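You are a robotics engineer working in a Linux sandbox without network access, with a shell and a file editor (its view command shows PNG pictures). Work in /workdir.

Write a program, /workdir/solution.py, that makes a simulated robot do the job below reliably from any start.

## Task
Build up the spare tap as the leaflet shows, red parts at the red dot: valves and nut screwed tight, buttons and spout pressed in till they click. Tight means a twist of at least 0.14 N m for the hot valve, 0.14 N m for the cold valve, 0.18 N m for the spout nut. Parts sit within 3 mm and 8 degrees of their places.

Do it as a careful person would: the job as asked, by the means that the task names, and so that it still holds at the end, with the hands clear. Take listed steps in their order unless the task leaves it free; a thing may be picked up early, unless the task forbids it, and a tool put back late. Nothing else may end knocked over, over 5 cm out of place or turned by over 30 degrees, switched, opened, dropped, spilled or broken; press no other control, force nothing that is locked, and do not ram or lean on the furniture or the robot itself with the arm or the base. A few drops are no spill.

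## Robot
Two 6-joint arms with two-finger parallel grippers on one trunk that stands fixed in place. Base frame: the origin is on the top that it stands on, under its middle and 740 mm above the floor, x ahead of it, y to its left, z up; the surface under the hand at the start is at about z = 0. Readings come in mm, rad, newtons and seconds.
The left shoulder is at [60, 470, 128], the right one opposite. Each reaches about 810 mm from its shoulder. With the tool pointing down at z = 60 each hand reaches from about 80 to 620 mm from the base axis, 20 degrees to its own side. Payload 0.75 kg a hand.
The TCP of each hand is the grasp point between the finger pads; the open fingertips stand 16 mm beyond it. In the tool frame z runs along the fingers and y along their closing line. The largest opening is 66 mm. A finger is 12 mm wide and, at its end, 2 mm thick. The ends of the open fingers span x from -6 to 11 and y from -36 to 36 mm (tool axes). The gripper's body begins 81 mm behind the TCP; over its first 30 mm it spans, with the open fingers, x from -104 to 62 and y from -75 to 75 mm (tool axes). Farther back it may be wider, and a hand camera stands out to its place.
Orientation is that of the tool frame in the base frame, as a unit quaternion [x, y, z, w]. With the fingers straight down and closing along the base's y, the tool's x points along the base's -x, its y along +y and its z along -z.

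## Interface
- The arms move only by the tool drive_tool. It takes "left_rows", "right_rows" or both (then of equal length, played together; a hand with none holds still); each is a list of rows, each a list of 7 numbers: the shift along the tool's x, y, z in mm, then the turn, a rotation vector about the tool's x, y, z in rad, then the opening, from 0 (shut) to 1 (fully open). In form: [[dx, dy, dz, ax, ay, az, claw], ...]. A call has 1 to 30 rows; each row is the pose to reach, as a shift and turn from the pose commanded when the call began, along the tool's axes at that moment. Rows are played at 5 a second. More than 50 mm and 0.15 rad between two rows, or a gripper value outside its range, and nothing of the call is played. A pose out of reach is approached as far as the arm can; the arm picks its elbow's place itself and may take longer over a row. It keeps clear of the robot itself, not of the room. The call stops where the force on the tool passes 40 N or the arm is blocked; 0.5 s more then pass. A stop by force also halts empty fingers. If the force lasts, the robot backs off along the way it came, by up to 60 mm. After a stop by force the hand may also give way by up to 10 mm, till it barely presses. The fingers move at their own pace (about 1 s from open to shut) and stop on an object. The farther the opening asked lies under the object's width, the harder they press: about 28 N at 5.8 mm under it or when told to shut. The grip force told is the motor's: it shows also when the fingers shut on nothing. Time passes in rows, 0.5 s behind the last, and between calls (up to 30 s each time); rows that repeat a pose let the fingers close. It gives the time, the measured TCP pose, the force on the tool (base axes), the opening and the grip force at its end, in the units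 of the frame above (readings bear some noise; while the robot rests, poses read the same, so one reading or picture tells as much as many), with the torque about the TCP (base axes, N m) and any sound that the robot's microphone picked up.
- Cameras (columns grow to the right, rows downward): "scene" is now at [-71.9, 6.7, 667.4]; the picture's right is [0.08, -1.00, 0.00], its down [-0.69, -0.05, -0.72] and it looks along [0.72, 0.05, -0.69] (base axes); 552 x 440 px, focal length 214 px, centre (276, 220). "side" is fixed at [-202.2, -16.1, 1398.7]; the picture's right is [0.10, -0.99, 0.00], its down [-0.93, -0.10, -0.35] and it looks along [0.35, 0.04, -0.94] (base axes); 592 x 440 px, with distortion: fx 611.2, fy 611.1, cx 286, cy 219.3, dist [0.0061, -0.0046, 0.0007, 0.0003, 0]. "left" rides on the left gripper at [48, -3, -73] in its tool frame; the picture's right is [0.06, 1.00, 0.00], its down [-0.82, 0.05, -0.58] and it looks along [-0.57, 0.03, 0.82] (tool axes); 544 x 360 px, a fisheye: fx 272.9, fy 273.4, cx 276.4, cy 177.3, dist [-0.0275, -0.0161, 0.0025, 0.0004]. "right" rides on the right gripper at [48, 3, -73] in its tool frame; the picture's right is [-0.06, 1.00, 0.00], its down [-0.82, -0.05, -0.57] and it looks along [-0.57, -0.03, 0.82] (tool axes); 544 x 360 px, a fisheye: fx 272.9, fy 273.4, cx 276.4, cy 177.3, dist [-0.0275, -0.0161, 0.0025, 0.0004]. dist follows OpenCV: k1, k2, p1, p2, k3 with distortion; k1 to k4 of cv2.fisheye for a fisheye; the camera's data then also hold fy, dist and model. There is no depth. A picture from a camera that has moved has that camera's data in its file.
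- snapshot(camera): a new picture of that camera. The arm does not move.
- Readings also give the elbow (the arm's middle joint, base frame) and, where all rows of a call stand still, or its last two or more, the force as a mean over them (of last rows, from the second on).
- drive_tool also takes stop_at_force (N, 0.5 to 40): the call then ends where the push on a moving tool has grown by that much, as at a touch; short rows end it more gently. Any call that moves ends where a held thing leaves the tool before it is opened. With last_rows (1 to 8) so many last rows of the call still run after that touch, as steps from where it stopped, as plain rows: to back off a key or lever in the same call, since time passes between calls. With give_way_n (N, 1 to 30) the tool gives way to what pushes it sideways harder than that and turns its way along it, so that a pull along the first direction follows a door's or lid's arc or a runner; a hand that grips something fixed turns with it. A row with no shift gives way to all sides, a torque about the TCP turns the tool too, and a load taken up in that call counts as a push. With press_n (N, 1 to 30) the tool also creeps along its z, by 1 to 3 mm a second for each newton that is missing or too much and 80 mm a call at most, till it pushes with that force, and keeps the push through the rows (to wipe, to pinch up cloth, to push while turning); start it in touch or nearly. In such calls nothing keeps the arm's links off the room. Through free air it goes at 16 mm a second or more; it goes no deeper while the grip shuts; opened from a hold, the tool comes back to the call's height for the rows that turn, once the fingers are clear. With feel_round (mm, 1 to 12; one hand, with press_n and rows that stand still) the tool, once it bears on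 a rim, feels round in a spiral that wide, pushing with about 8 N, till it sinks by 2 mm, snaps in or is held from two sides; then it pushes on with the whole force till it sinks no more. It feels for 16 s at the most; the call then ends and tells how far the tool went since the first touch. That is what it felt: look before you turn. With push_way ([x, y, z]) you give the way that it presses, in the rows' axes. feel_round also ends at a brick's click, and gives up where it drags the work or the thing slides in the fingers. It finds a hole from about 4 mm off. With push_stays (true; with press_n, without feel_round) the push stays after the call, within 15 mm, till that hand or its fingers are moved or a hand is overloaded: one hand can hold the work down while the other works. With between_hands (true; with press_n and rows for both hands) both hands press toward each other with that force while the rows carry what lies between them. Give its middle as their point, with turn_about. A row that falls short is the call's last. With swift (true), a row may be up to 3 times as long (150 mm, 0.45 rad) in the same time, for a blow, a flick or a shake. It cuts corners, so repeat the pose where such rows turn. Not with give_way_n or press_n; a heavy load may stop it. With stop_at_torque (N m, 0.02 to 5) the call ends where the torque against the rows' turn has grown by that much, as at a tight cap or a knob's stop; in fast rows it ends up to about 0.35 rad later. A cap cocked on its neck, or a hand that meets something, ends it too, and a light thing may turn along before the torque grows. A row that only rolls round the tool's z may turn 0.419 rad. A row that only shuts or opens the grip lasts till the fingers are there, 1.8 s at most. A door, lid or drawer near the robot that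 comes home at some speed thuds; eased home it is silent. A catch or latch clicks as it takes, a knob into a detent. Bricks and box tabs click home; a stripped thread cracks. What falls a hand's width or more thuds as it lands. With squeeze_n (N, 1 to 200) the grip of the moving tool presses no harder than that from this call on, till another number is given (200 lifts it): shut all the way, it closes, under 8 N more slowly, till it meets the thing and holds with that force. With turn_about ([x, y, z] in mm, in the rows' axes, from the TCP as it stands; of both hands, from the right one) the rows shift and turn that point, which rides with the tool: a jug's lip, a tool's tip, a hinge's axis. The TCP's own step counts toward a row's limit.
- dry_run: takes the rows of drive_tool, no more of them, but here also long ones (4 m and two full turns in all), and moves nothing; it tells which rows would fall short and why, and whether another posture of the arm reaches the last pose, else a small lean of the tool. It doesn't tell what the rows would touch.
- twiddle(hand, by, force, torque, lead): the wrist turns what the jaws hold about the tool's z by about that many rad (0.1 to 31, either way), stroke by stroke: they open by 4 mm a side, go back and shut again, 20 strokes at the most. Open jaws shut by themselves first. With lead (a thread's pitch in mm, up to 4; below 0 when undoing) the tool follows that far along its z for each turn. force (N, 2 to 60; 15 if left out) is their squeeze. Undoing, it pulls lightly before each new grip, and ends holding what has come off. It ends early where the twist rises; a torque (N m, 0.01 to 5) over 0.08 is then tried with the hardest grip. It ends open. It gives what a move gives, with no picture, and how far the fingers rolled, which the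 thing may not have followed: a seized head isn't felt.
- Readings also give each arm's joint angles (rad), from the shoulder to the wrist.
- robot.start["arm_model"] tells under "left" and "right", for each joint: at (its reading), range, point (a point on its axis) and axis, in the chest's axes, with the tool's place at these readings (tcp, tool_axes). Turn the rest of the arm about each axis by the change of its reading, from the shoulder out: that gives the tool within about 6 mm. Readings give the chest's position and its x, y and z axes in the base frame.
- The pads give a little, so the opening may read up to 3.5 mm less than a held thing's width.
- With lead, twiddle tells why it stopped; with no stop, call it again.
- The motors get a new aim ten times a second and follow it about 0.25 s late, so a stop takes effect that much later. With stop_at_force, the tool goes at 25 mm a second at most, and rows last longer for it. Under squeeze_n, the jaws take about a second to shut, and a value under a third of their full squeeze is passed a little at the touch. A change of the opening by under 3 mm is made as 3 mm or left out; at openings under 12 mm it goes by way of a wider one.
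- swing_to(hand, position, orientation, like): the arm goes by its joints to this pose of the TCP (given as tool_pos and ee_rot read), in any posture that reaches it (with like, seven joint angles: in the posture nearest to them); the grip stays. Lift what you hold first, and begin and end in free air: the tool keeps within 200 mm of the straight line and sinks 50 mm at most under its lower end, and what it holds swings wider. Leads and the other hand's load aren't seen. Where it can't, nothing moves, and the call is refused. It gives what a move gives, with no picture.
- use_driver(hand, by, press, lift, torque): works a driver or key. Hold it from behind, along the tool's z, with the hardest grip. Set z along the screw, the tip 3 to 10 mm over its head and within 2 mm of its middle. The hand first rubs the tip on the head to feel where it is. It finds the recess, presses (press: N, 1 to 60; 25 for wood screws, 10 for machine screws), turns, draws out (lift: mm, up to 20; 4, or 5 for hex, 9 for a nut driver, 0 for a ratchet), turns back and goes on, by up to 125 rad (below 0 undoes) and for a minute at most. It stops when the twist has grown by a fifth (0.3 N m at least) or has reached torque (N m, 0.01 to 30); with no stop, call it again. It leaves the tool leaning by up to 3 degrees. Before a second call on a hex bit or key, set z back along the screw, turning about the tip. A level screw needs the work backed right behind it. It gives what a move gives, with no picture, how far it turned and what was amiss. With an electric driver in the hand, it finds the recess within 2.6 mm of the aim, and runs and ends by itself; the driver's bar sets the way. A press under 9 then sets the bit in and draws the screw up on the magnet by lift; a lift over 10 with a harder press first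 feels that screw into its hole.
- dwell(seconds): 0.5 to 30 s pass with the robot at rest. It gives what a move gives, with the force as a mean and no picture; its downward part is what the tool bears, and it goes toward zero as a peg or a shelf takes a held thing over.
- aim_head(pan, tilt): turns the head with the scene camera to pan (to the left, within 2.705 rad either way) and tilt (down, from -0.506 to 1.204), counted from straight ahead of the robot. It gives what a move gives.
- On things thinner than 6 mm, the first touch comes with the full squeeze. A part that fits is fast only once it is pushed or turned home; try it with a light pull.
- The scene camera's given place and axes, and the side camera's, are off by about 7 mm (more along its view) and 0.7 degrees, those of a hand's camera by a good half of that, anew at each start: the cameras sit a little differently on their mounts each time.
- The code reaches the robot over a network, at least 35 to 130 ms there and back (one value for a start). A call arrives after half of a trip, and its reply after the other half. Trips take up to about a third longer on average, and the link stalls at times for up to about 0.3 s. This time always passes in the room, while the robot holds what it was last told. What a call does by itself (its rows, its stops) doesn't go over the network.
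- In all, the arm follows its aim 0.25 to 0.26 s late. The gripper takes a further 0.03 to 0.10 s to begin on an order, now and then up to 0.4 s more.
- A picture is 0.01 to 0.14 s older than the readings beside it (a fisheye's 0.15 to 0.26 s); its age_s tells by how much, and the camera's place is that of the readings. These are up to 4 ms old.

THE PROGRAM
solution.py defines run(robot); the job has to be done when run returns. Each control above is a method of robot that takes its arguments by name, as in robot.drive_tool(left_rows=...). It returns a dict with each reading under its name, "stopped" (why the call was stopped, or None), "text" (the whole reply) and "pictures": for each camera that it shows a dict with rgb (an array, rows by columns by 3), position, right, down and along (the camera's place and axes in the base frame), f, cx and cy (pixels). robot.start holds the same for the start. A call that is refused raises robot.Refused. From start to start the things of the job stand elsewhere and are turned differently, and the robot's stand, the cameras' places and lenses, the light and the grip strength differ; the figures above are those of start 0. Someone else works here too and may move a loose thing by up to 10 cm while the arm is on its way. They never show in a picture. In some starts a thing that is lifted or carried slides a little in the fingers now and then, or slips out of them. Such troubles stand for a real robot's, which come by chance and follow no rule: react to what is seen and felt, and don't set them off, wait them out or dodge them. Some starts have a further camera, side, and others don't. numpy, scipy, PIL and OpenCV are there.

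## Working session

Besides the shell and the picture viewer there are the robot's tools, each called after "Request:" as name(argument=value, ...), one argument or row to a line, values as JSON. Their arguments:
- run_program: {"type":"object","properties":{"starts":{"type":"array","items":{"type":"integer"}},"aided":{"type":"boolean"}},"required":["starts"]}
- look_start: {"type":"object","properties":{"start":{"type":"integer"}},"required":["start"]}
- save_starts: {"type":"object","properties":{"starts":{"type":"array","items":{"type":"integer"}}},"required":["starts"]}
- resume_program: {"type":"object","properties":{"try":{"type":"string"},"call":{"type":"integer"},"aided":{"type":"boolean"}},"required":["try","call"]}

Start 0 reads:
t: 0.0
left_tool_pos: [332.5, 117.6, 252.9]
left_ee_rot: [0.003, 1.0, 0.007, -0.005]
left_ft_force: [0.4, -0.4, -0.4]
left_ft_torque: [-0.02, -0.03, 0.0]
left_grip_width: 66.0
left_gripper_force: 0.0
left_joint angles: [0.913, 0.335, 0.0, 1.031, 0.0, 1.792, 0.908]
left_elbow: [155.1, 347.0, 392.2]
right_tool_pos: [333.5, -113.5, 252.6]
right_ee_rot: [-0.003, 1.0, -0.006, -0.006]
right_ft_force: [0.3, -0.5, 0.2]
right_ft_torque: [0.01, 0.01, 0.02]
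right_grip_width: 66.0
right_gripper_force: 0.1
right_joint angles: [0.915, 0.353, 0.0, 1.005, 0.003, 1.801, 0.909]
right_elbow: [156.9, -344.1, 388.9]
chest position: [0.0, 0.0, 127.8]
chest axes: [[1.0, 0.0, 0.0], [0.0, 1.0, 0.0], [0.0, 0.0, 1.0]]
head pan, tilt: [0.075, 0.761]
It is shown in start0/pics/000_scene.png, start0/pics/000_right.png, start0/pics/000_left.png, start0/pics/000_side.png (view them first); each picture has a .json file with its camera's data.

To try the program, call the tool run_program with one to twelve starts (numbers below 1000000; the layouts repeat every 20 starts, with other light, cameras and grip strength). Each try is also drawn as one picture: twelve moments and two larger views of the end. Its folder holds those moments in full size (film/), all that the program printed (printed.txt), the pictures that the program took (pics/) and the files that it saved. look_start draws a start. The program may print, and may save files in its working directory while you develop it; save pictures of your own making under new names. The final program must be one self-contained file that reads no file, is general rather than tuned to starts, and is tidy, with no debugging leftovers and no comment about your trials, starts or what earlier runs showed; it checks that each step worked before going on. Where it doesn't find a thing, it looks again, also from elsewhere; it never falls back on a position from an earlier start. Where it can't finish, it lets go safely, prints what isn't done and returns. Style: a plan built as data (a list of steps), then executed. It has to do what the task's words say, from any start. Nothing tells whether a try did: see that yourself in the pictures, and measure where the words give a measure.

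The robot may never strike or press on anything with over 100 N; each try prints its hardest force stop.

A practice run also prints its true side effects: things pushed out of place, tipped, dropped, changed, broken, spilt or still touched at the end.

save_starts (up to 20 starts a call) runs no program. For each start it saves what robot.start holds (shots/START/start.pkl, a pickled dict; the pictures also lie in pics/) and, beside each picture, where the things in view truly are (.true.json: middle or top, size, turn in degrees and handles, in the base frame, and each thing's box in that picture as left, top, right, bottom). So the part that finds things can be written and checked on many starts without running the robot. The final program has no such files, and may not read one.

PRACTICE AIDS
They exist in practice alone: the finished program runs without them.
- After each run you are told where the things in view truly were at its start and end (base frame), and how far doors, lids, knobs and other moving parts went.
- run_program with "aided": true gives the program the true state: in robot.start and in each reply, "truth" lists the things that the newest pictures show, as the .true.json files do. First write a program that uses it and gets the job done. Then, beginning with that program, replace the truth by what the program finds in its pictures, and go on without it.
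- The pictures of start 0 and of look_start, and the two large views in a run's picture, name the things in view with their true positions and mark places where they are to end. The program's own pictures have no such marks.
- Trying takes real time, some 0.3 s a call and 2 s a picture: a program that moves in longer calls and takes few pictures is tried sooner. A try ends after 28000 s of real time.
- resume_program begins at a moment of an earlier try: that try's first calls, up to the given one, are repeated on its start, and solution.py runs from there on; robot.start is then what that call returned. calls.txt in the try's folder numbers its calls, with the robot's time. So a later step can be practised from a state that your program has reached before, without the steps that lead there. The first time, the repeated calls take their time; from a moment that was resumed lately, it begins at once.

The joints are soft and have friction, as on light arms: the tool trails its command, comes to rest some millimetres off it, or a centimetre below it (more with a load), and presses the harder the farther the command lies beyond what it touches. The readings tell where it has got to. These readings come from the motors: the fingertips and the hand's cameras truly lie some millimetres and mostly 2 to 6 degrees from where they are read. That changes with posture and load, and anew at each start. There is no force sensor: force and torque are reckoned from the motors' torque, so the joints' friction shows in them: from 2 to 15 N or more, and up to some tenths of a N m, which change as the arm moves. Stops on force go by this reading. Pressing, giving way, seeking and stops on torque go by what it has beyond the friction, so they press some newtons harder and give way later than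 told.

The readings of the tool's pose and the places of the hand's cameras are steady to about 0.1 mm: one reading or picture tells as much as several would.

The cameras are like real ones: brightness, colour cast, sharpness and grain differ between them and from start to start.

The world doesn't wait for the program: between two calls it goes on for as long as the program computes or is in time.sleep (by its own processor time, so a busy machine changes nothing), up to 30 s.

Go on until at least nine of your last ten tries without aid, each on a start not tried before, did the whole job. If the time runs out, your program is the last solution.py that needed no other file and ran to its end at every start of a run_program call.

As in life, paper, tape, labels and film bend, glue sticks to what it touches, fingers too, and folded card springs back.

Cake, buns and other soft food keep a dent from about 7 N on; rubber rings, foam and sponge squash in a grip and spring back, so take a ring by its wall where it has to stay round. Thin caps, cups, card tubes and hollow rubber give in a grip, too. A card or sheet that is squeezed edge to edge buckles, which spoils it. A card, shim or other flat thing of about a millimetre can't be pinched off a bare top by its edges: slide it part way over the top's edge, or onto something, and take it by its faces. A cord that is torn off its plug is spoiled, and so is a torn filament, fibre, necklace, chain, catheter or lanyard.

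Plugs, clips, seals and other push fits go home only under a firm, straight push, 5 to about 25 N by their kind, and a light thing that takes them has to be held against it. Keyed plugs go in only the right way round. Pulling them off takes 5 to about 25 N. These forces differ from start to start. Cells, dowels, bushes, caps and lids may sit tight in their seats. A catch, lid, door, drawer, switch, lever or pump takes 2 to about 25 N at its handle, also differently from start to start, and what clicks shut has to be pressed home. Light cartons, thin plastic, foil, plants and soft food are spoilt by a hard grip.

```bash
cd /workdir; ls -laR . | head -60; cat start0/pics/*.json; nproc; free -g; python3 -c "import cv2, scipy, numpy; print(cv2.__version__, scipy.__version__, numpy.__version__)"; python3 --version
```

```text
.:
total 16
drwxr-xr-x  4 agent agent 4096 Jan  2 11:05 .
drwxr-xr-x 22 root  root  4096 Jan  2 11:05 ..
drwxr-xr-x  2 agent agent 4096 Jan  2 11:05 pics
drwxr-xr-x  3 agent agent 4096 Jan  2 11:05 start0

./pics:
total 8
drwxr-xr-x 2 agent agent 4096 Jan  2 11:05 .
drwxr-xr-x 4 agent agent 4096 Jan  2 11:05 ..

./start0:
total 12
drwxr-xr-x 3 agent agent 4096 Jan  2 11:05 .
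drwxr-xr-x 4 agent agent 4096 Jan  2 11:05 ..
drwxr-xr-x 2 agent agent 4096 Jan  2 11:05 pics

./start0/pics:
total 1284
drwxr-xr-x 2 agent agent   4096 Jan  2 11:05 .
drwxr-xr-x 3 agent agent   4096 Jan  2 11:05 ..
-rw-r--r-- 1 agent agent    272 Jan  1  1970 000_left.json
-rw-r--r-- 1 agent agent 308984 Jan  1  1970 000_left.png
-rw-r--r-- 1 agent agent    274 Jan  1  1970 000_right.json
-rw-r--r-- 1 agent agent 235822 Jan  1  1970 000_right.png
-rw-r--r-- 1 agent agent    193 Jan  1  1970 000_scene.json
-rw-r--r-- 1 agent agent 395052 Jan  1  1970 000_scene.png
-rw-r--r-- 1 agent agent    275 Jan  1  1970 000_side.json
-rw-r--r-- 1 agent agent 342746 Jan  1  1970 000_side.png
{"position": [283.9, 112.8, 325.9], "right": [-0.0563, 0.9983, 0.0151], "down": [0.8217, 0.0378, 0.5686], "along": [0.5671, 0.0445, -0.8225], "f": 272.9, "cx": 276.4, "cy": 177.3, "fy": 273.4, "dist": [-0.0275, -0.0161, 0.0025, 0.0004], "model": "fisheye", "age_s": 0.168}{"position": [286.2, -107.8, 326.7], "right": [0.0526, 0.9986, -0.0112], "down": [0.8233, -0.0371, 0.5663], "along": [0.5651, -0.039, -0.8241], "f": 272.9, "cx": 276.4, "cy": 177.3, "fy": 273.4, "dist": [-0.0275, -0.0161, 0.0025, 0.0004], "model": "fisheye", "age_s": 0.235}{"position": [-71.9, 6.7, 667.4], "right": [0.0755, -0.9971, 0.0], "down": [-0.6877, -0.0521, -0.7241], "along": [0.7221, 0.0547, -0.6897], "f": 213.8, "cx": 276.0, "cy": 220.0, "age_s": 0.074}{"position": [-202.2, -16.1, 1398.7], "right": [0.1034, -0.9946, 0.0], "down": [-0.9305, -0.0967, -0.3534], "along": [0.3515, 0.0365, -0.9355], "f": 611.2, "cx": 286.0, "cy": 219.3, "fy": 611.1, "dist": [0.0061, -0.0046, 0.0007, 0.0003, 0], "model": "radial", "age_s": 0.082}2
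               total        used        free      shared  buff/cache   available
Mem:               3           0           3           0           0           3
Swap:              0           0           0
4.12.0 1.16.1 2.3.5
Python 3.13.15
```

View /workdir/start0/pics/000_scene.png

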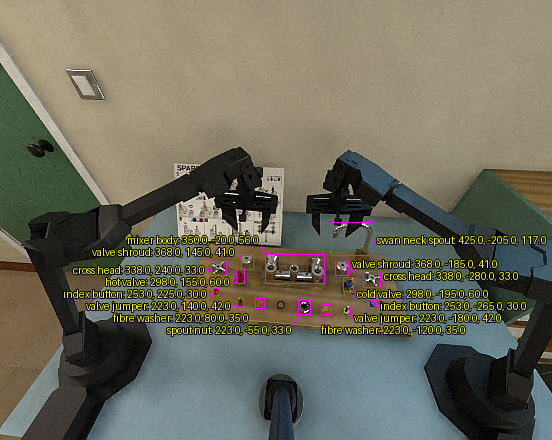

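View /workdir/start0/pics/000_right.png

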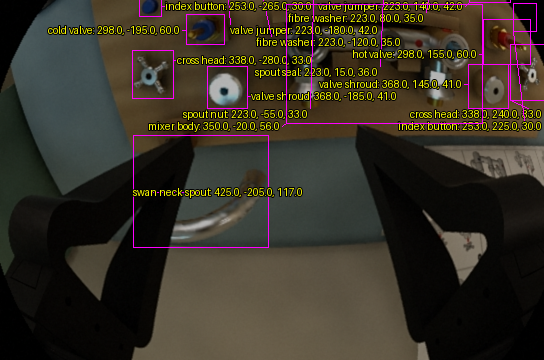

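View /workdir/start0/pics/000_left.png

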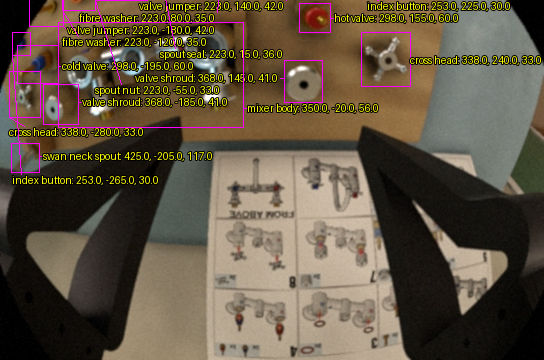

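View /workdir/start0/pics/000_side.png

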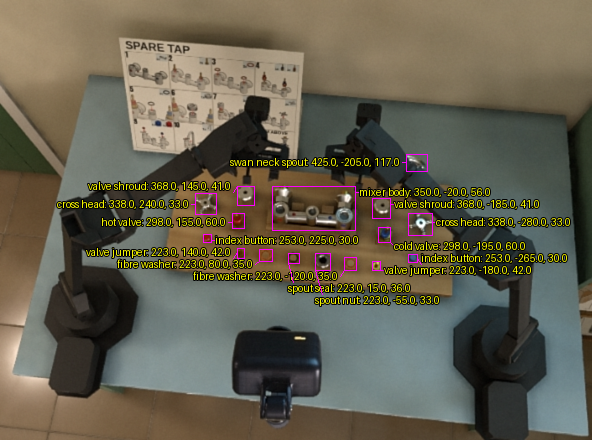

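Request:
save_starts(
  starts=[0,1,2,3,4,5,6,7,8,9,10,11,12,13,14,15,16,17,18,19],
)

```text
shots/0: start.pkl, pics/000_scene.true.json, pics/000_right.true.json, pics/000_left.true.json, pics/000_side.true.json
shots/1: start.pkl, pics/000_scene.true.json, pics/000_right.true.json, pics/000_left.true.json, pics/000_side.true.json
shots/2: start.pkl, pics/000_scene.true.json, pics/000_right.true.json, pics/000_left.true.json, pics/000_side.true.json
shots/3: start.pkl, pics/000_scene.true.json, pics/000_right.true.json, pics/000_left.true.json, pics/000_side.true.json
shots/4: start.pkl, pics/000_scene.true.json, pics/000_right.true.json, pics/000_left.true.json, pics/000_side.true.json
shots/5: start.pkl, pics/000_scene.true.json, pics/000_right.true.json, pics/000_left.true.json, pics/000_side.true.json
shots/6: start.pkl, pics/000_scene.true.json, pics/000_right.true.json, pics/000_left.true.json, pics/000_side.true.json
shots/7: start.pkl, pics/000_scene.true.json, pics/000_right.true.json, pics/000_left.true.json, pics/000_side.true.json
shots/8: start.pkl, pics/000_scene.true.json, pics/000_right.true.json, pics/000_left.true.json, pics/000_side.true.json
shots/9: start.pkl, pics/000_scene.true.json, pics/000_right.true.json, pics/000_left.true.json, pics/000_side.true.json
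shots/10: start.pkl, pics/000_scene.true.json, pics/000_right.true.json, pics/000_left.true.json, pics/000_side.true.json
shots/11: start.pkl, pics/000_scene.true.json, pics/000_right.true.json, pics/000_left.true.json, pics/000_side.true.json
shots/12: start.pkl, pics/000_scene.true.json, pics/000_right.true.json, pics/000_left.true.json, pics/000_side.true.json
shots/13: start.pkl, pics/000_scene.true.json, pics/000_right.true.json, pics/000_left.true.json, pics/000_side.true.json
shots/14: start.pkl, pics/000_scene.true.json, pics/000_right.true.json, pics/000_left.true.json, pics/000_side.true.json
shots/15: start.pkl, pics/000_scene.true.json, pics/000_right.true.json, pics/000_left.true.json, pics/000_side.true.json
shots/16: start.pkl, pics/000_scene.true.json, pics/000_right.true.json, pics/000_left.true.json, pics/000_side.true.json
shots/17: start.pkl, pics/000_scene.true.json, pics/000_right.true.json, pics/000_left.true.json, pics/000_side.true.json
shots/18: start.pkl, pics/000_scene.true.json, pics/000_right.true.json, pics/000_left.true.json, pics/000_side.true.json
shots/19: start.pkl, pics/000_scene.true.json, pics/000_right.true.json, pics/000_left.true.json, pics/000_side.true.json
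```

```bash
cd /workdir; ls -la shots/0 shots/0/pics; cat shots/0/pics/000_side.true.json; echo; python3 -c "
import pickle
d=pickle.load(open('shots/0/start.pkl','rb'))
for k,v in d.items():
    if k=='pictures':
        for c,p in v.items(): print(c,{a:(b if a!='rgb' else b.shape) for a,b in p.items()})
    else: print(k,':',v)
"
```

```text
shots/0:
total 2640
drwxr-xr-x  3 agent agent    4096 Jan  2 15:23 .
drwxr-xr-x 22 agent agent    4096 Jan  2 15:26 ..
drwxr-xr-x  2 agent agent    4096 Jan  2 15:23 pics
-rw-r--r--  1 agent agent 2690547 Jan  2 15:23 start.pkl

shots/0/pics:
total 1276
drwxr-xr-x 2 agent agent   4096 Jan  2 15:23 .
drwxr-xr-x 3 agent agent   4096 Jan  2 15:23 ..
-rw-r--r-- 1 agent agent    272 Jan  1  1970 000_left.json
-rw-r--r-- 1 agent agent 300780 Jan  1  1970 000_left.png
-rw-r--r-- 1 agent agent   2674 Jan  1  1970 000_left.true.json
-rw-r--r-- 1 agent agent    274 Jan  1  1970 000_right.json
-rw-r--r-- 1 agent agent 223498 Jan  1  1970 000_right.png
-rw-r--r-- 1 agent agent   2692 Jan  1  1970 000_right.true.json
-rw-r--r-- 1 agent agent    193 Jan  1  1970 000_scene.json
-rw-r--r-- 1 agent agent 398262 Jan  1  1970 000_scene.png
-rw-r--r-- 1 agent agent   2681 Jan  1  1970 000_scene.true.json
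-rw-r--r-- 1 agent agent    275 Jan  1  1970 000_side.json
-rw-r--r-- 1 agent agent 334114 Jan  1  1970 000_side.png
-rw-r--r-- 1 agent agent   2710 Jan  1  1970 000_side.true.json
{"time_s": 0.0, "things": [{"name": "valve jumper", "centre": [223.0, 140.0, 42.0], "size": [18.0, 18.0, 35.0], "yaw": -90.0, "tilt": 0, "foot_top_z": [24.0, 59.0], "box": [237, 248, 244, 258]}, {"name": "fibre washer", "centre": [223.0, 80.0, 35.0], "size": [29.0, 29.0, 2.0], "yaw": -90.0, "tilt": 0, "foot_top_z": [34.0, 37.0], "box": [259, 249, 272, 261]}, {"name": "valve shroud", "centre": [368.0, 145.0, 41.0], "size": [38.0, 38.0, 34.0], "yaw": -90.0, "tilt": 0, "foot_top_z": [24.0, 58.0], "box": [237, 186, 254, 205]}, {"name": "cross head", "centre": [338.0, 240.0, 33.0], "size": [59.0, 59.0, 18.0], "yaw": -110.0, "tilt": 0, "foot_top_z": [24.0, 42.0], "box": [195, 193, 216, 214]}, {"name": "valve jumper", "centre": [223.0, -180.0, 42.0], "size": [18.0, 18.0, 35.0], "yaw": -90.0, "tilt": 0, "foot_top_z": [24.0, 59.0], "box": [372, 261, 380, 270]}, {"name": "fibre washer", "centre": [223.0, -120.0, 35.0], "size": [29.0, 29.0, 2.0], "yaw": -90.0, "tilt": 0, "foot_top_z": [34.0, 37.0], "box": [344, 257, 356, 270]}, {"name": "valve shroud", "centre": [368.0, -185.0, 41.0], "size": [38.0, 38.0, 34.0], "yaw": -90.0, "tilt": 0, "foot_top_z": [24.0, 58.0], "box": [372, 198, 390, 218]}, {"name": "cross head", "centre": [338.0, -280.0, 33.0], "size": [59.0, 59.0, 18.0], "yaw": -70.0, "tilt": 0, "foot_top_z": [24.0, 42.0], "box": [408, 213, 432, 235]}, {"name": "spout seal", "centre": [223.0, 15.0, 36.0], "size": [25.0, 25.0, 4.0], "yaw": -90.0, "tilt": 0, "foot_top_z": [34.0, 38.0], "box": [288, 253, 299, 263]}, {"name": "hot valve", "centre": [298.0, 155.0, 60.0], "size": [29.0, 29.0, 70.0], "yaw":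 -90.0, "tilt": 0, "foot_top_z": [25.0, 95.0], "box": [232, 213, 244, 228]}, {"name": "index button", "centre": [253.0, 225.0, 30.0], "size": [18.0, 18.0, 12.0], "yaw": -90.0, "tilt": 0, "foot_top_z": [24.0, 36.0], "box": [203, 234, 211, 242]}, {"name": "cold valve", "centre": [298.0, -195.0, 60.0], "size": [29.0, 29.0, 70.0], "yaw": -90.0, "tilt": 0, "foot_top_z": [25.0, 95.0], "box": [378, 227, 390, 242]}, {"name": "index button", "centre": [253.0, -265.0, 30.0], "size": [18.0, 18.0, 12.0], "yaw": -90.0, "tilt": 0, "foot_top_z": [24.0, 36.0], "box": [408, 254, 417, 262]}, {"name": "spout nut", "centre": [223.0, -55.0, 33.0], "size": [36.0, 36.0, 18.0], "yaw": -90.0, "tilt": 0, "foot_top_z": [24.0, 42.0], "box": [315, 253, 330, 270]}, {"name": "swan neck spout", "centre": [425.0, -205.0, 117.0], "size": [21.0, 132.0, 190.0], "yaw": 180.0, "tilt": 3, "foot_top_z": [18.0, 215.0], "box": [406, 154, 427, 171]}, {"name": "mixer body", "centre": [350.0, -20.0, 56.0], "size": [197.0, 91.0, 64.0], "yaw": -90.0, "tilt": 0, "foot_top_z": [24.0, 88.0], "box": [272, 186, 355, 230]}]}
stopped : None
text : t: 0.0
left_tool_pos: [332.5, 117.6, 252.9]
left_ee_rot: [0.003, 1.0, 0.007, -0.005]
left_ft_force: [0.4, -0.4, -0.4]
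left_ft_torque: [-0.02, -0.03, 0.0]
left_grip_width: 66.0
left_gripper_force: 0.0
left_joint angles: [0.913, 0.335, 0.0, 1.031, 0.0, 1.792, 0.908]
left_elbow: [155.1, 347.0, 392.2]
right_tool_pos: [333.5, -113.5, 252.6]
right_ee_rot: [-0.003, 1.0, -0.006, -0.006]
right_ft_force: [0.3, -0.5, 0.2]
right_ft_torque: [0.01, 0.01, 0.02]
right_grip_width: 66.0
right_gripper_force: 0.1
right_joint angles: [0.915, 0.353, 0.0, 1.005, 0.003, 1.801, 0.909]
right_elbow: [156.9, -344.1, 388.9]
chest position: [0.0, 0.0, 127.8]
chest axes: [[1.0, 0.0, 0.0], [0.0, 1.0, 0.0], [0.0, 0.0, 1.0]]
head pan, tilt: [0.075, 0.761]
t : 0.0
left_tool_pos : [332.5, 117.6, 252.9]
left_ee_rot : [0.003, 1.0, 0.007, -0.005]
left_ft_force : [0.4, -0.4, -0.4]
left_ft_torque : [-0.02, -0.03, 0.0]
left_grip_width : 66.0
left_gripper_force : 0.0
left_joint angles : [0.913, 0.335, 0.0, 1.031, 0.0, 1.792, 0.908]
left_elbow : [155.1, 347.0, 392.2]
right_tool_pos : [333.5, -113.5, 252.6]
right_ee_rot : [-0.003, 1.0, -0.006, -0.006]
right_ft_force : [0.3, -0.5, 0.2]
right_ft_torque : [0.01, 0.01, 0.02]
right_grip_width : 66.0
right_gripper_force : 0.1
right_joint angles : [0.915, 0.353, 0.0, 1.005, 0.003, 1.801, 0.909]
right_elbow : [156.9, -344.1, 388.9]
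chest position : [0.0, 0.0, 127.8]
chest axes : [[1.0, 0.0, 0.0], [0.0, 1.0, 0.0], [0.0, 0.0, 1.0]]
head pan, tilt : [0.075, 0.761]
scene {'position': array([-71.9,   6.7, 667.4]), 'right': array([ 0.0755, -0.9971,  0.    ]), 'down': array([-0.6877, -0.0521, -0.7241]), 'along': array([ 0.7221,  0.0547, -0.6897]), 'f': 213.8, 'cx': 276.0, 'cy': 220.0, 'age_s': 0.074, 'rgb': (440, 552, 3)}
right {'position': array([ 286.2, -107.8,  326.7]), 'right': array([ 0.0526,  0.9986, -0.0112]), 'down': array([ 0.8233, -0.0371,  0.5663]), 'along': array([ 0.5651, -0.039 , -0.8241]), 'f': 272.9, 'cx': 276.4, 'cy': 177.3, 'fy': 273.4, 'dist': array([-0.0275, -0.0161,  0.0025,  0.0004]), 'model': 'fisheye', 'age_s': 0.235, 'rgb': (360, 544, 3)}
left {'position': array([283.9, 112.8, 325.9]), 'right': array([-0.0563,  0.9983,  0.0151]), 'down': array([0.8217, 0.0378, 0.5686]), 'along': array([ 0.5671,  0.0445, -0.8225]), 'f': 272.9, 'cx': 276.4, 'cy': 177.3, 'fy': 273.4, 'dist': array([-0.0275, -0.0161,  0.0025,  0.0004]), 'model': 'fisheye', 'age_s': 0.168, 'rgb': (360, 544, 3)}
side {'position': array([-202.2,  -16.1, 1398.7]), 'right': array([ 0.1034, -0.9946,  0.    ]), 'down': array([-0.9305, -0.0967, -0.3534]), 'along': array([ 0.3515,  0.0365, -0.9355]), 'f': 611.2, 'cx': 286.0, 'cy': 219.3, 'fy': 611.1, 'dist': array([ 0.0061, -0.0046,  0.0007,  0.0003,  0.    ]), 'model': 'radial', 'age_s': 0.082, 'rgb': (440, 592, 3)}
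arm_model : {'left': {'at': [0.91263, 0.3351, 0.0, 1.03132, 0.00017, 1.79228, 0.90705], 'range': [[-3.05433, 3.05433], [-1.81514, 1.22173], [0.0, 0.0], [0.03491, 3.10669], [-3.05433, 3.05433], [-1.8326, 2.19911], [-3.05433, 3.05433]], 'point': [[60.0, 470.0, -48.0], [60.0, 470.0, 0.0], [60.0, 470.0, 0.0], [154.7, 347.4, 263.8], [274.5, 192.5, 304.3], [334.4, 115.0, 324.6], [333.3, 116.4, 219.9]], 'axis': [[0.0, 0.0, -1.0], [0.7912, 0.6116, 0.0], [0.0, 0.0, 0.0], [0.7912, 0.6116, 0.0], [-0.5989, 0.7747, -0.2029], [0.7912, 0.6116, -0.0002], [0.0106, -0.0135, 0.9999]], 'slides': [False, False, False, False, False, False, False], 'tcp': [332.4, 117.7, 124.9], 'tool_axes': [[-0.9999, 0.0047, 0.0099], [0.0049, 0.9999, 0.0134], [-0.0098, 0.0135, -0.9999]]}, 'right': {'at': [0.91508, 0.35256, 0.0, 1.00548, 0.00332, 1.80101, 0.90879], 'range': [[-3.05433, 3.05433], [-1.81514, 1.22173], [0.0, 0.0], [0.03491, 3.10669], [-3.05433, 3.05433], [-1.8326, 2.19911], [-3.05433, 3.05433]], 'point': [[60.0, -470.0, -48.0], [60.0, -470.0, 0.0], [60.0, -470.0, 0.0], [157.3, -343.6, 261.0], [276.5, -188.7, 303.3], [336.1, -111.2, 324.4], [334.7, -112.4, 219.6]], 'axis': [[0.0, 0.0, 1.0], [-0.7926, 0.6098, 0.0], [0.0, 0.0, 0.0], [-0.7926, 0.6098, 0.0], [0.596, 0.7747, 0.2112], [-0.793, 0.6092, 0.0032], [-0.0131, -0.0119, -0.9998]], 'slides': [False, False, False, False, False, False, False], 'tcp': [333.5, -113.6, 124.7], 'tool_axes': [[-0.9999, -0.006, 0.0124], [-0.0062, 0.9999, -0.0118], [-0.0123, -0.0119, -0.9999]]}}
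```

```bash
cd /workdir; mkdir -p v; cat > tl.py <<'EOF'
import json,glob,sys
for s in range(20):
    th={}
    d=json.load(open(f'shots/{s}/pics/000_side.true.json'))
    print('--- start',s, sorted(x.split('/')[-1] for x in glob.glob(f'shots/{s}/pics/*.png')))
    for t in d['things']:
        print('  ',t['name'],t['centre'],t['size'],t['yaw'],t['tilt'],t['foot_top_z'], {k:v for k,v in t.items() if k not in('name','centre','size','yaw','tilt','foot_top_z','box')} or '')
EOF
python3 tl.py | head -120
python3 -c "
from PIL import Image
for c in ['scene','side','left','right']:
    im=Image.open(f'shots/0/pics/000_{c}.png'); print(im.size)
im=Image.open('shots/0/pics/000_side.png').crop((100,20,480,320)).resize((1520,1200),Image.LANCZOS); im.save('v/a.png')
im=Image.open('shots/0/pics/000_left.png').rotate(180).resize((1632,1080),Image.LANCZOS); im.save('v/b.png')
"
```

```text
--- start 0 ['000_left.png', '000_right.png', '000_scene.png', '000_side.png']
   valve jumper [223.0, 140.0, 42.0] [18.0, 18.0, 35.0] -90.0 0 [24.0, 59.0] 
   fibre washer [223.0, 80.0, 35.0] [29.0, 29.0, 2.0] -90.0 0 [34.0, 37.0] 
   valve shroud [368.0, 145.0, 41.0] [38.0, 38.0, 34.0] -90.0 0 [24.0, 58.0] 
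   cross head [338.0, 240.0, 33.0] [59.0, 59.0, 18.0] -110.0 0 [24.0, 42.0] 
   valve jumper [223.0, -180.0, 42.0] [18.0, 18.0, 35.0] -90.0 0 [24.0, 59.0] 
   fibre washer [223.0, -120.0, 35.0] [29.0, 29.0, 2.0] -90.0 0 [34.0, 37.0] 
   valve shroud [368.0, -185.0, 41.0] [38.0, 38.0, 34.0] -90.0 0 [24.0, 58.0] 
   cross head [338.0, -280.0, 33.0] [59.0, 59.0, 18.0] -70.0 0 [24.0, 42.0] 
   spout seal [223.0, 15.0, 36.0] [25.0, 25.0, 4.0] -90.0 0 [34.0, 38.0] 
   hot valve [298.0, 155.0, 60.0] [29.0, 29.0, 70.0] -90.0 0 [25.0, 95.0] 
   index button [253.0, 225.0, 30.0] [18.0, 18.0, 12.0] -90.0 0 [24.0, 36.0] 
   cold valve [298.0, -195.0, 60.0] [29.0, 29.0, 70.0] -90.0 0 [25.0, 95.0] 
   index button [253.0, -265.0, 30.0] [18.0, 18.0, 12.0] -90.0 0 [24.0, 36.0] 
   spout nut [223.0, -55.0, 33.0] [36.0, 36.0, 18.0] -90.0 0 [24.0, 42.0] 
   swan neck spout [425.0, -205.0, 117.0] [21.0, 132.0, 190.0] 180.0 3 [18.0, 215.0] 
   mixer body [350.0, -20.0, 56.0] [197.0, 91.0, 64.0] -90.0 0 [24.0, 88.0] 
--- start 1 ['000_left.png', '000_right.png', '000_scene.png', '000_side.png']
   valve jumper [223.0, 140.0, 42.0] [18.0, 18.0, 35.0] -90.0 0 [24.0, 59.0] 
   fibre washer [223.0, 80.0, 35.0] [29.0, 29.0, 2.0] -90.0 0 [34.0, 37.0] 
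   valve shroud [368.0, 145.0, 41.0] [38.0, 38.0, 34.0] -90.0 0 [24.0, 58.0] 
   cross head [338.0, 240.0, 33.0] [59.0, 59.0, 18.0] -110.0 0 [24.0, 42.0] 
   valve jumper [223.0, -180.0, 42.0] [18.0, 18.0, 35.0] -90.0 0 [24.0, 59.0] 
   fibre washer [223.0, -120.0, 35.0] [29.0, 29.0, 2.0] -90.0 0 [34.0, 37.0] 
   valve shroud [368.0, -185.0, 41.0] [38.0, 38.0, 34.0] -90.0 0 [24.0, 58.0] 
   cross head [338.0, -280.0, 33.0] [59.0, 59.0, 18.0] -70.0 0 [24.0, 42.0] 
   spout seal [223.0, 15.0, 36.0] [25.0, 25.0, 4.0] -90.0 0 [34.0, 38.0] 
   hot valve [298.0, 155.0, 60.0] [29.0, 29.0, 70.0] -90.0 0 [25.0, 95.0] 
   index button [253.0, 225.0, 30.0] [18.0, 18.0, 12.0] -90.0 0 [24.0, 36.0] 
   cold valve [298.0, -195.0, 60.0] [29.0, 29.0, 70.0] -90.0 0 [25.0, 95.0] 
   index button [253.0, -265.0, 30.0] [18.0, 18.0, 12.0] -90.0 0 [24.0, 36.0] 
   spout nut [223.0, -55.0, 33.0] [36.0, 36.0, 18.0] -90.0 0 [24.0, 42.0] 
   swan neck spout [425.0, -205.0, 117.0] [21.0, 132.0, 190.0] 180.0 3 [18.0, 215.0] 
   mixer body [350.0, -20.0, 56.0] [197.0, 91.0, 64.0] -90.0 0 [24.0, 88.0] 
--- start 2 ['000_left.png', '000_right.png', '000_scene.png', '000_side.png']
   valve jumper [223.0, 140.0, 42.0] [18.0, 18.0, 35.0] -90.0 0 [24.0, 59.0] 
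   fibre washer [223.0, 80.0, 35.0] [29.0, 29.0, 2.0] -90.0 0 [34.0, 37.0] 
   valve shroud [368.0, 145.0, 41.0] [38.0, 38.0, 34.0] -90.0 0 [24.0, 58.0] 
   cross head [338.0, 240.0, 33.0] [59.0, 59.0, 18.0] -110.0 0 [24.0, 42.0] 
   valve jumper [223.0, -180.0, 42.0] [18.0, 18.0, 35.0] -90.0 0 [24.0, 59.0] 
   fibre washer [223.0, -120.0, 35.0] [29.0, 29.0, 2.0] -90.0 0 [34.0, 37.0] 
   valve shroud [368.0, -185.0, 41.0] [38.0, 38.0, 34.0] -90.0 0 [24.0, 58.0] 
   cross head [338.0, -280.0, 33.0] [59.0, 59.0, 18.0] -70.0 0 [24.0, 42.0] 
   spout seal [223.0, 15.0, 36.0] [25.0, 25.0, 4.0] -90.0 0 [34.0, 38.0] 
   hot valve [298.0, 155.0, 60.0] [29.0, 29.0, 70.0] -90.0 0 [25.0, 95.0] 
   index button [253.0, 225.0, 30.0] [18.0, 18.0, 12.0] -90.0 0 [24.0, 36.0] 
   cold valve [298.0, -195.0, 60.0] [29.0, 29.0, 70.0] -90.0 0 [25.0, 95.0] 
   index button [253.0, -265.0, 30.0] [18.0, 18.0, 12.0] -90.0 0 [24.0, 36.0] 
   spout nut [223.0, -55.0, 33.0] [36.0, 36.0, 18.0] -90.0 0 [24.0, 42.0] 
   swan neck spout [425.0, -205.0, 117.0] [21.0, 132.0, 190.0] -180.0 3 [18.0, 215.0] 
   mixer body [350.0, -20.0, 56.0] [197.0, 91.0, 64.0] -90.0 0 [24.0, 88.0] 
--- start 3 ['000_left.png', '000_right.png', '000_scene.png', '000_side.png']
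   valve jumper [173.0, 140.0, 42.0] [18.0, 18.0, 35.0] -90.0 0 [24.0, 59.0] 
   fibre washer [173.0, 80.0, 35.0] [29.0, 29.0, 2.0] -90.0 0 [34.0, 37.0] 
   valve shroud [318.0, 145.0, 41.0] [38.0, 38.0, 34.0] -90.0 0 [24.0, 58.0] 
   cross head [288.0, 240.0, 33.0] [59.0, 59.0, 18.0] -110.0 0 [24.0, 42.0] 
   valve jumper [173.0, -180.0, 42.0] [18.0, 18.0, 35.0] -90.0 0 [24.0, 59.0] 
   fibre washer [173.0, -120.0, 35.0] [29.0, 29.0, 2.0] -90.0 0 [34.0, 37.0] 
   valve shroud [318.0, -185.0, 41.0] [38.0, 38.0, 34.0] -90.0 0 [24.0, 58.0] 
   cross head [288.0, -280.0, 33.0] [59.0, 59.0, 18.0] -70.0 0 [24.0, 42.0] 
   spout seal [173.0, 15.0, 36.0] [25.0, 25.0, 4.0] -90.0 0 [34.0, 38.0] 
   hot valve [248.0, 155.0, 60.0] [29.0, 29.0, 70.0] -90.0 0 [25.0, 95.0] 
   index button [203.0, 225.0, 30.0] [18.0, 18.0, 12.0] -90.0 0 [24.0, 36.0] 
   cold valve [248.0, -195.0, 60.0] [29.0, 29.0, 70.0] -90.0 0 [25.0, 95.0] 
   index button [203.0, -265.0, 30.0] [18.0, 18.0, 12.0] -90.0 0 [24.0, 36.0] 
   spout nut [173.0, -55.0, 33.0] [36.0, 36.0, 18.0] -90.0 0 [24.0, 42.0] 
   swan neck spout [375.0, -205.0, 117.0] [21.0, 132.0, 190.0] -180.0 3 [18.0, 215.0] 
   mixer body [300.0, -20.0, 56.0] [197.0, 91.0, 64.0] -90.0 0 [24.0, 88.0] 
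--- start 4 ['000_left.png', '000_right.png', '000_scene.png', '000_side.png']
   valve jumper [223.0, 140.0, 42.0] [18.0, 18.0, 35.0] -90.0 0 [24.0, 59.0] 
   fibre washer [223.0, 80.0, 35.0] [29.0, 29.0, 2.0] -90.0 0 [34.0, 37.0] 
   valve shroud [368.0, 145.0, 41.0] [38.0, 38.0, 34.0] -90.0 0 [24.0, 58.0] 
   cross head [338.0, 240.0, 33.0] [59.0, 59.0, 18.0] -110.0 0 [24.0, 42.0] 
   valve jumper [223.0, -180.0, 42.0] [18.0, 18.0, 35.0] -90.0 0 [24.0, 59.0] 
   fibre washer [223.0, -120.0, 35.0] [29.0, 29.0, 2.0] -90.0 0 [34.0, 37.0] 
   valve shroud [368.0, -185.0, 41.0] [38.0, 38.0, 34.0] -90.0 0 [24.0, 58.0] 
   cross head [338.0, -280.0, 33.0] [59.0, 59.0, 18.0] -70.0 0 [24.0, 42.0] 
   spout seal [223.0, 15.0, 36.0] [25.0, 25.0, 4.0] -90.0 0 [34.0, 38.0] 
   hot valve [298.0, 155.0, 60.0] [29.0, 29.0, 70.0] -90.0 0 [25.0, 95.0] 
   index button [253.0, 225.0, 30.0] [18.0, 18.0, 12.0] -90.0 0 [24.0, 36.0] 
   cold valve [298.0, -195.0, 60.0] [29.0, 29.0, 70.0] -90.0 0 [25.0, 95.0] 
   index button [253.0, -265.0, 30.0] [18.0, 18.0, 12.0] -90.0 0 [24.0, 36.0] 
   spout nut [223.0, -55.0, 33.0] [36.0, 36.0, 18.0] -90.0 0 [24.0, 42.0] 
   swan neck spout [425.0, -205.0, 117.0] [21.0, 132.0, 190.0] 180.0 3 [18.0, 215.0] 
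   mixer body [350.0, -20.0, 56.0] [197.0, 91.0, 64.0] -90.0 0 [24.0, 88.0] 
--- start 5 ['000_left.png', '000_right.png', '000_scene.png', '000_side.png']
   valve jumper [173.0, 140.0, 42.0] [18.0, 18.0, 35.0] -90.0 0 [24.0, 59.0] 
   fibre washer [173.0, 80.0, 35.0] [29.0, 29.0, 2.0] -90.0 0 [34.0, 37.0] 
   valve shroud [318.0, 145.0, 41.0] [38.0, 38.0, 34.0] -90.0 0 [24.0, 58.0] 
   cross head [288.0, 240.0, 33.0] [59.0, 59.0, 18.0] -110.0 0 [24.0, 42.0] 
   valve jumper [173.0, -180.0, 42.0] [18.0, 18.0, 35.0] -90.0 0 [24.0, 59.0] 
   fibre washer [173.0, -120.0, 35.0] [29.0, 29.0, 2.0] -90.0 0 [34.0, 37.0] 
   valve shroud [318.0, -185.0, 41.0] [38.0, 38.0, 34.0] -90.0 0 [24.0, 58.0] 
   cross head [288.0, -280.0, 33.0] [59.0, 59.0, 18.0] -70.0 0 [24.0, 42.0] 
   spout seal [173.0, 15.0, 36.0] [25.0, 25.0, 4.0] -90.0 0 [34.0, 38.0] 
   hot valve [248.0, 155.0, 60.0] [29.0, 29.0, 70.0] -90.0 0 [25.0, 95.0] 
   index button [203.0, 225.0, 30.0] [18.0, 18.0, 12.0] -90.0 0 [24.0, 36.0] 
   cold valve [248.0, -195.0, 60.0] [29.0, 29.0, 70.0] -90.0 0 [25.0, 95.0] 
   index button [203.0, -265.0, 30.0] [18.0, 18.0, 12.0] -90.0 0 [24.0, 36.0] 
   spout nut [173.0, -55.0, 33.0] [36.0, 36.0, 18.0] -90.0 0 [24.0, 42.0] 
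   swan neck spout [375.0, -205.0, 117.0] [21.0, 132.0, 190.0] -180.0 3 [18.0, 215.0] 
   mixer body [300.0, -20.0, 56.0] [197.0, 91.0, 64.0] -90.0 0 [24.0, 88.0] 
--- start 6 ['000_left.png', '000_right.png', '000_scene.png', '000_side.png']
   valve jumper [223.0, 140.0, 42.0] [18.0, 18.0, 35.0] -90.0 0 [24.0, 59.0] 
   fibre washer [223.0, 80.0, 35.0] [29.0, 29.0, 2.0] -90.0 0 [34.0, 37.0] 
   valve shroud [368.0, 145.0, 41.0] [38.0, 38.0, 34.0] -90.0 0 [24.0, 58.0] 
   cross head [338.0, 240.0, 33.0] [59.0, 59.0, 18.0] -110.0 0 [24.0, 42.0] 
   valve jumper [223.0, -180.0, 42.0] [18.0, 18.0, 35.0] -90.0 0 [24.0, 59.0] 
   fibre washer [223.0, -120.0, 35.0] [29.0, 29.0, 2.0] -90.0 0 [34.0, 37.0] 
   valve shroud [368.0, -185.0, 41.0] [38.0, 38.0, 34.0] -90.0 0 [24.0, 58.0] 
   cross head [338.0, -280.0, 33.0] [59.0, 59.0, 18.0] -70.0 0 [24.0, 42.0] 
   spout seal [223.0, 15.0, 36.0] [25.0, 25.0, 4.0] -90.0 0 [34.0, 38.0] 
   hot valve [298.0, 155.0, 60.0] [29.0, 29.0, 70.0] -90.0 0 [25.0, 95.0] 
   index button [253.0, 225.0, 30.0] [18.0, 18.0, 12.0] -90.0 0 [24.0, 36.0] 
   cold valve [298.0, -195.0, 60.0] [29.0, 29.0, 70.0] -90.0 0 [25.0, 95.0] 
   index button [253.0, -265.0, 30.0] [18.0, 18.0, 12.0] -90.0 0 [24.0, 36.0] 
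   spout nut [223.0, -55.0, 33.0] [36.0, 36.0, 18.0] -90.0 0 [24.0, 42.0] 
   swan neck spout [425.0, -205.0, 117.0] [21.0, 132.0, 190.0] -180.0 3 [18.0, 215.0] 
   mixer body [350.0, -20.0, 56.0] [197.0, 91.0, 64.0] -90.0 0 [24.0, 88.0] 
--- start 7 ['000_left.png', '000_right.png', '000_scene.png', '000_side.png']
(552, 440)
(592, 440)
(544, 360)
(544, 360)Traceback (most recent call last):
  File "/workdir/tl.py", line 7, in <module>
    print('  ',t['name'],t['centre'],t['size'],t['yaw'],t['tilt'],t['foot_top_z'], {k:v for k,v in t.items() if k not in('name','centre','size','yaw','tilt','foot_top_z','box')} or '')
    ~~~~~^^^^^^^^^^^^^^^^^^^^^^^^^^^^^^^^^^^^^^^^^^^^^^^^^^^^^^^^^^^^^^^^^^^^^^^^^^^^^^^^^^^^^^^^^^^^^^^^^^^^^^^^^^^^^^^^^^^^^^^^^^^^^^^^^^^^^^^^^^^^^^^^^^^^^^^^^^^^^^^^^^^^^^^^^^^^^^^
BrokenPipeError: [Errno 32] Broken pipe
```

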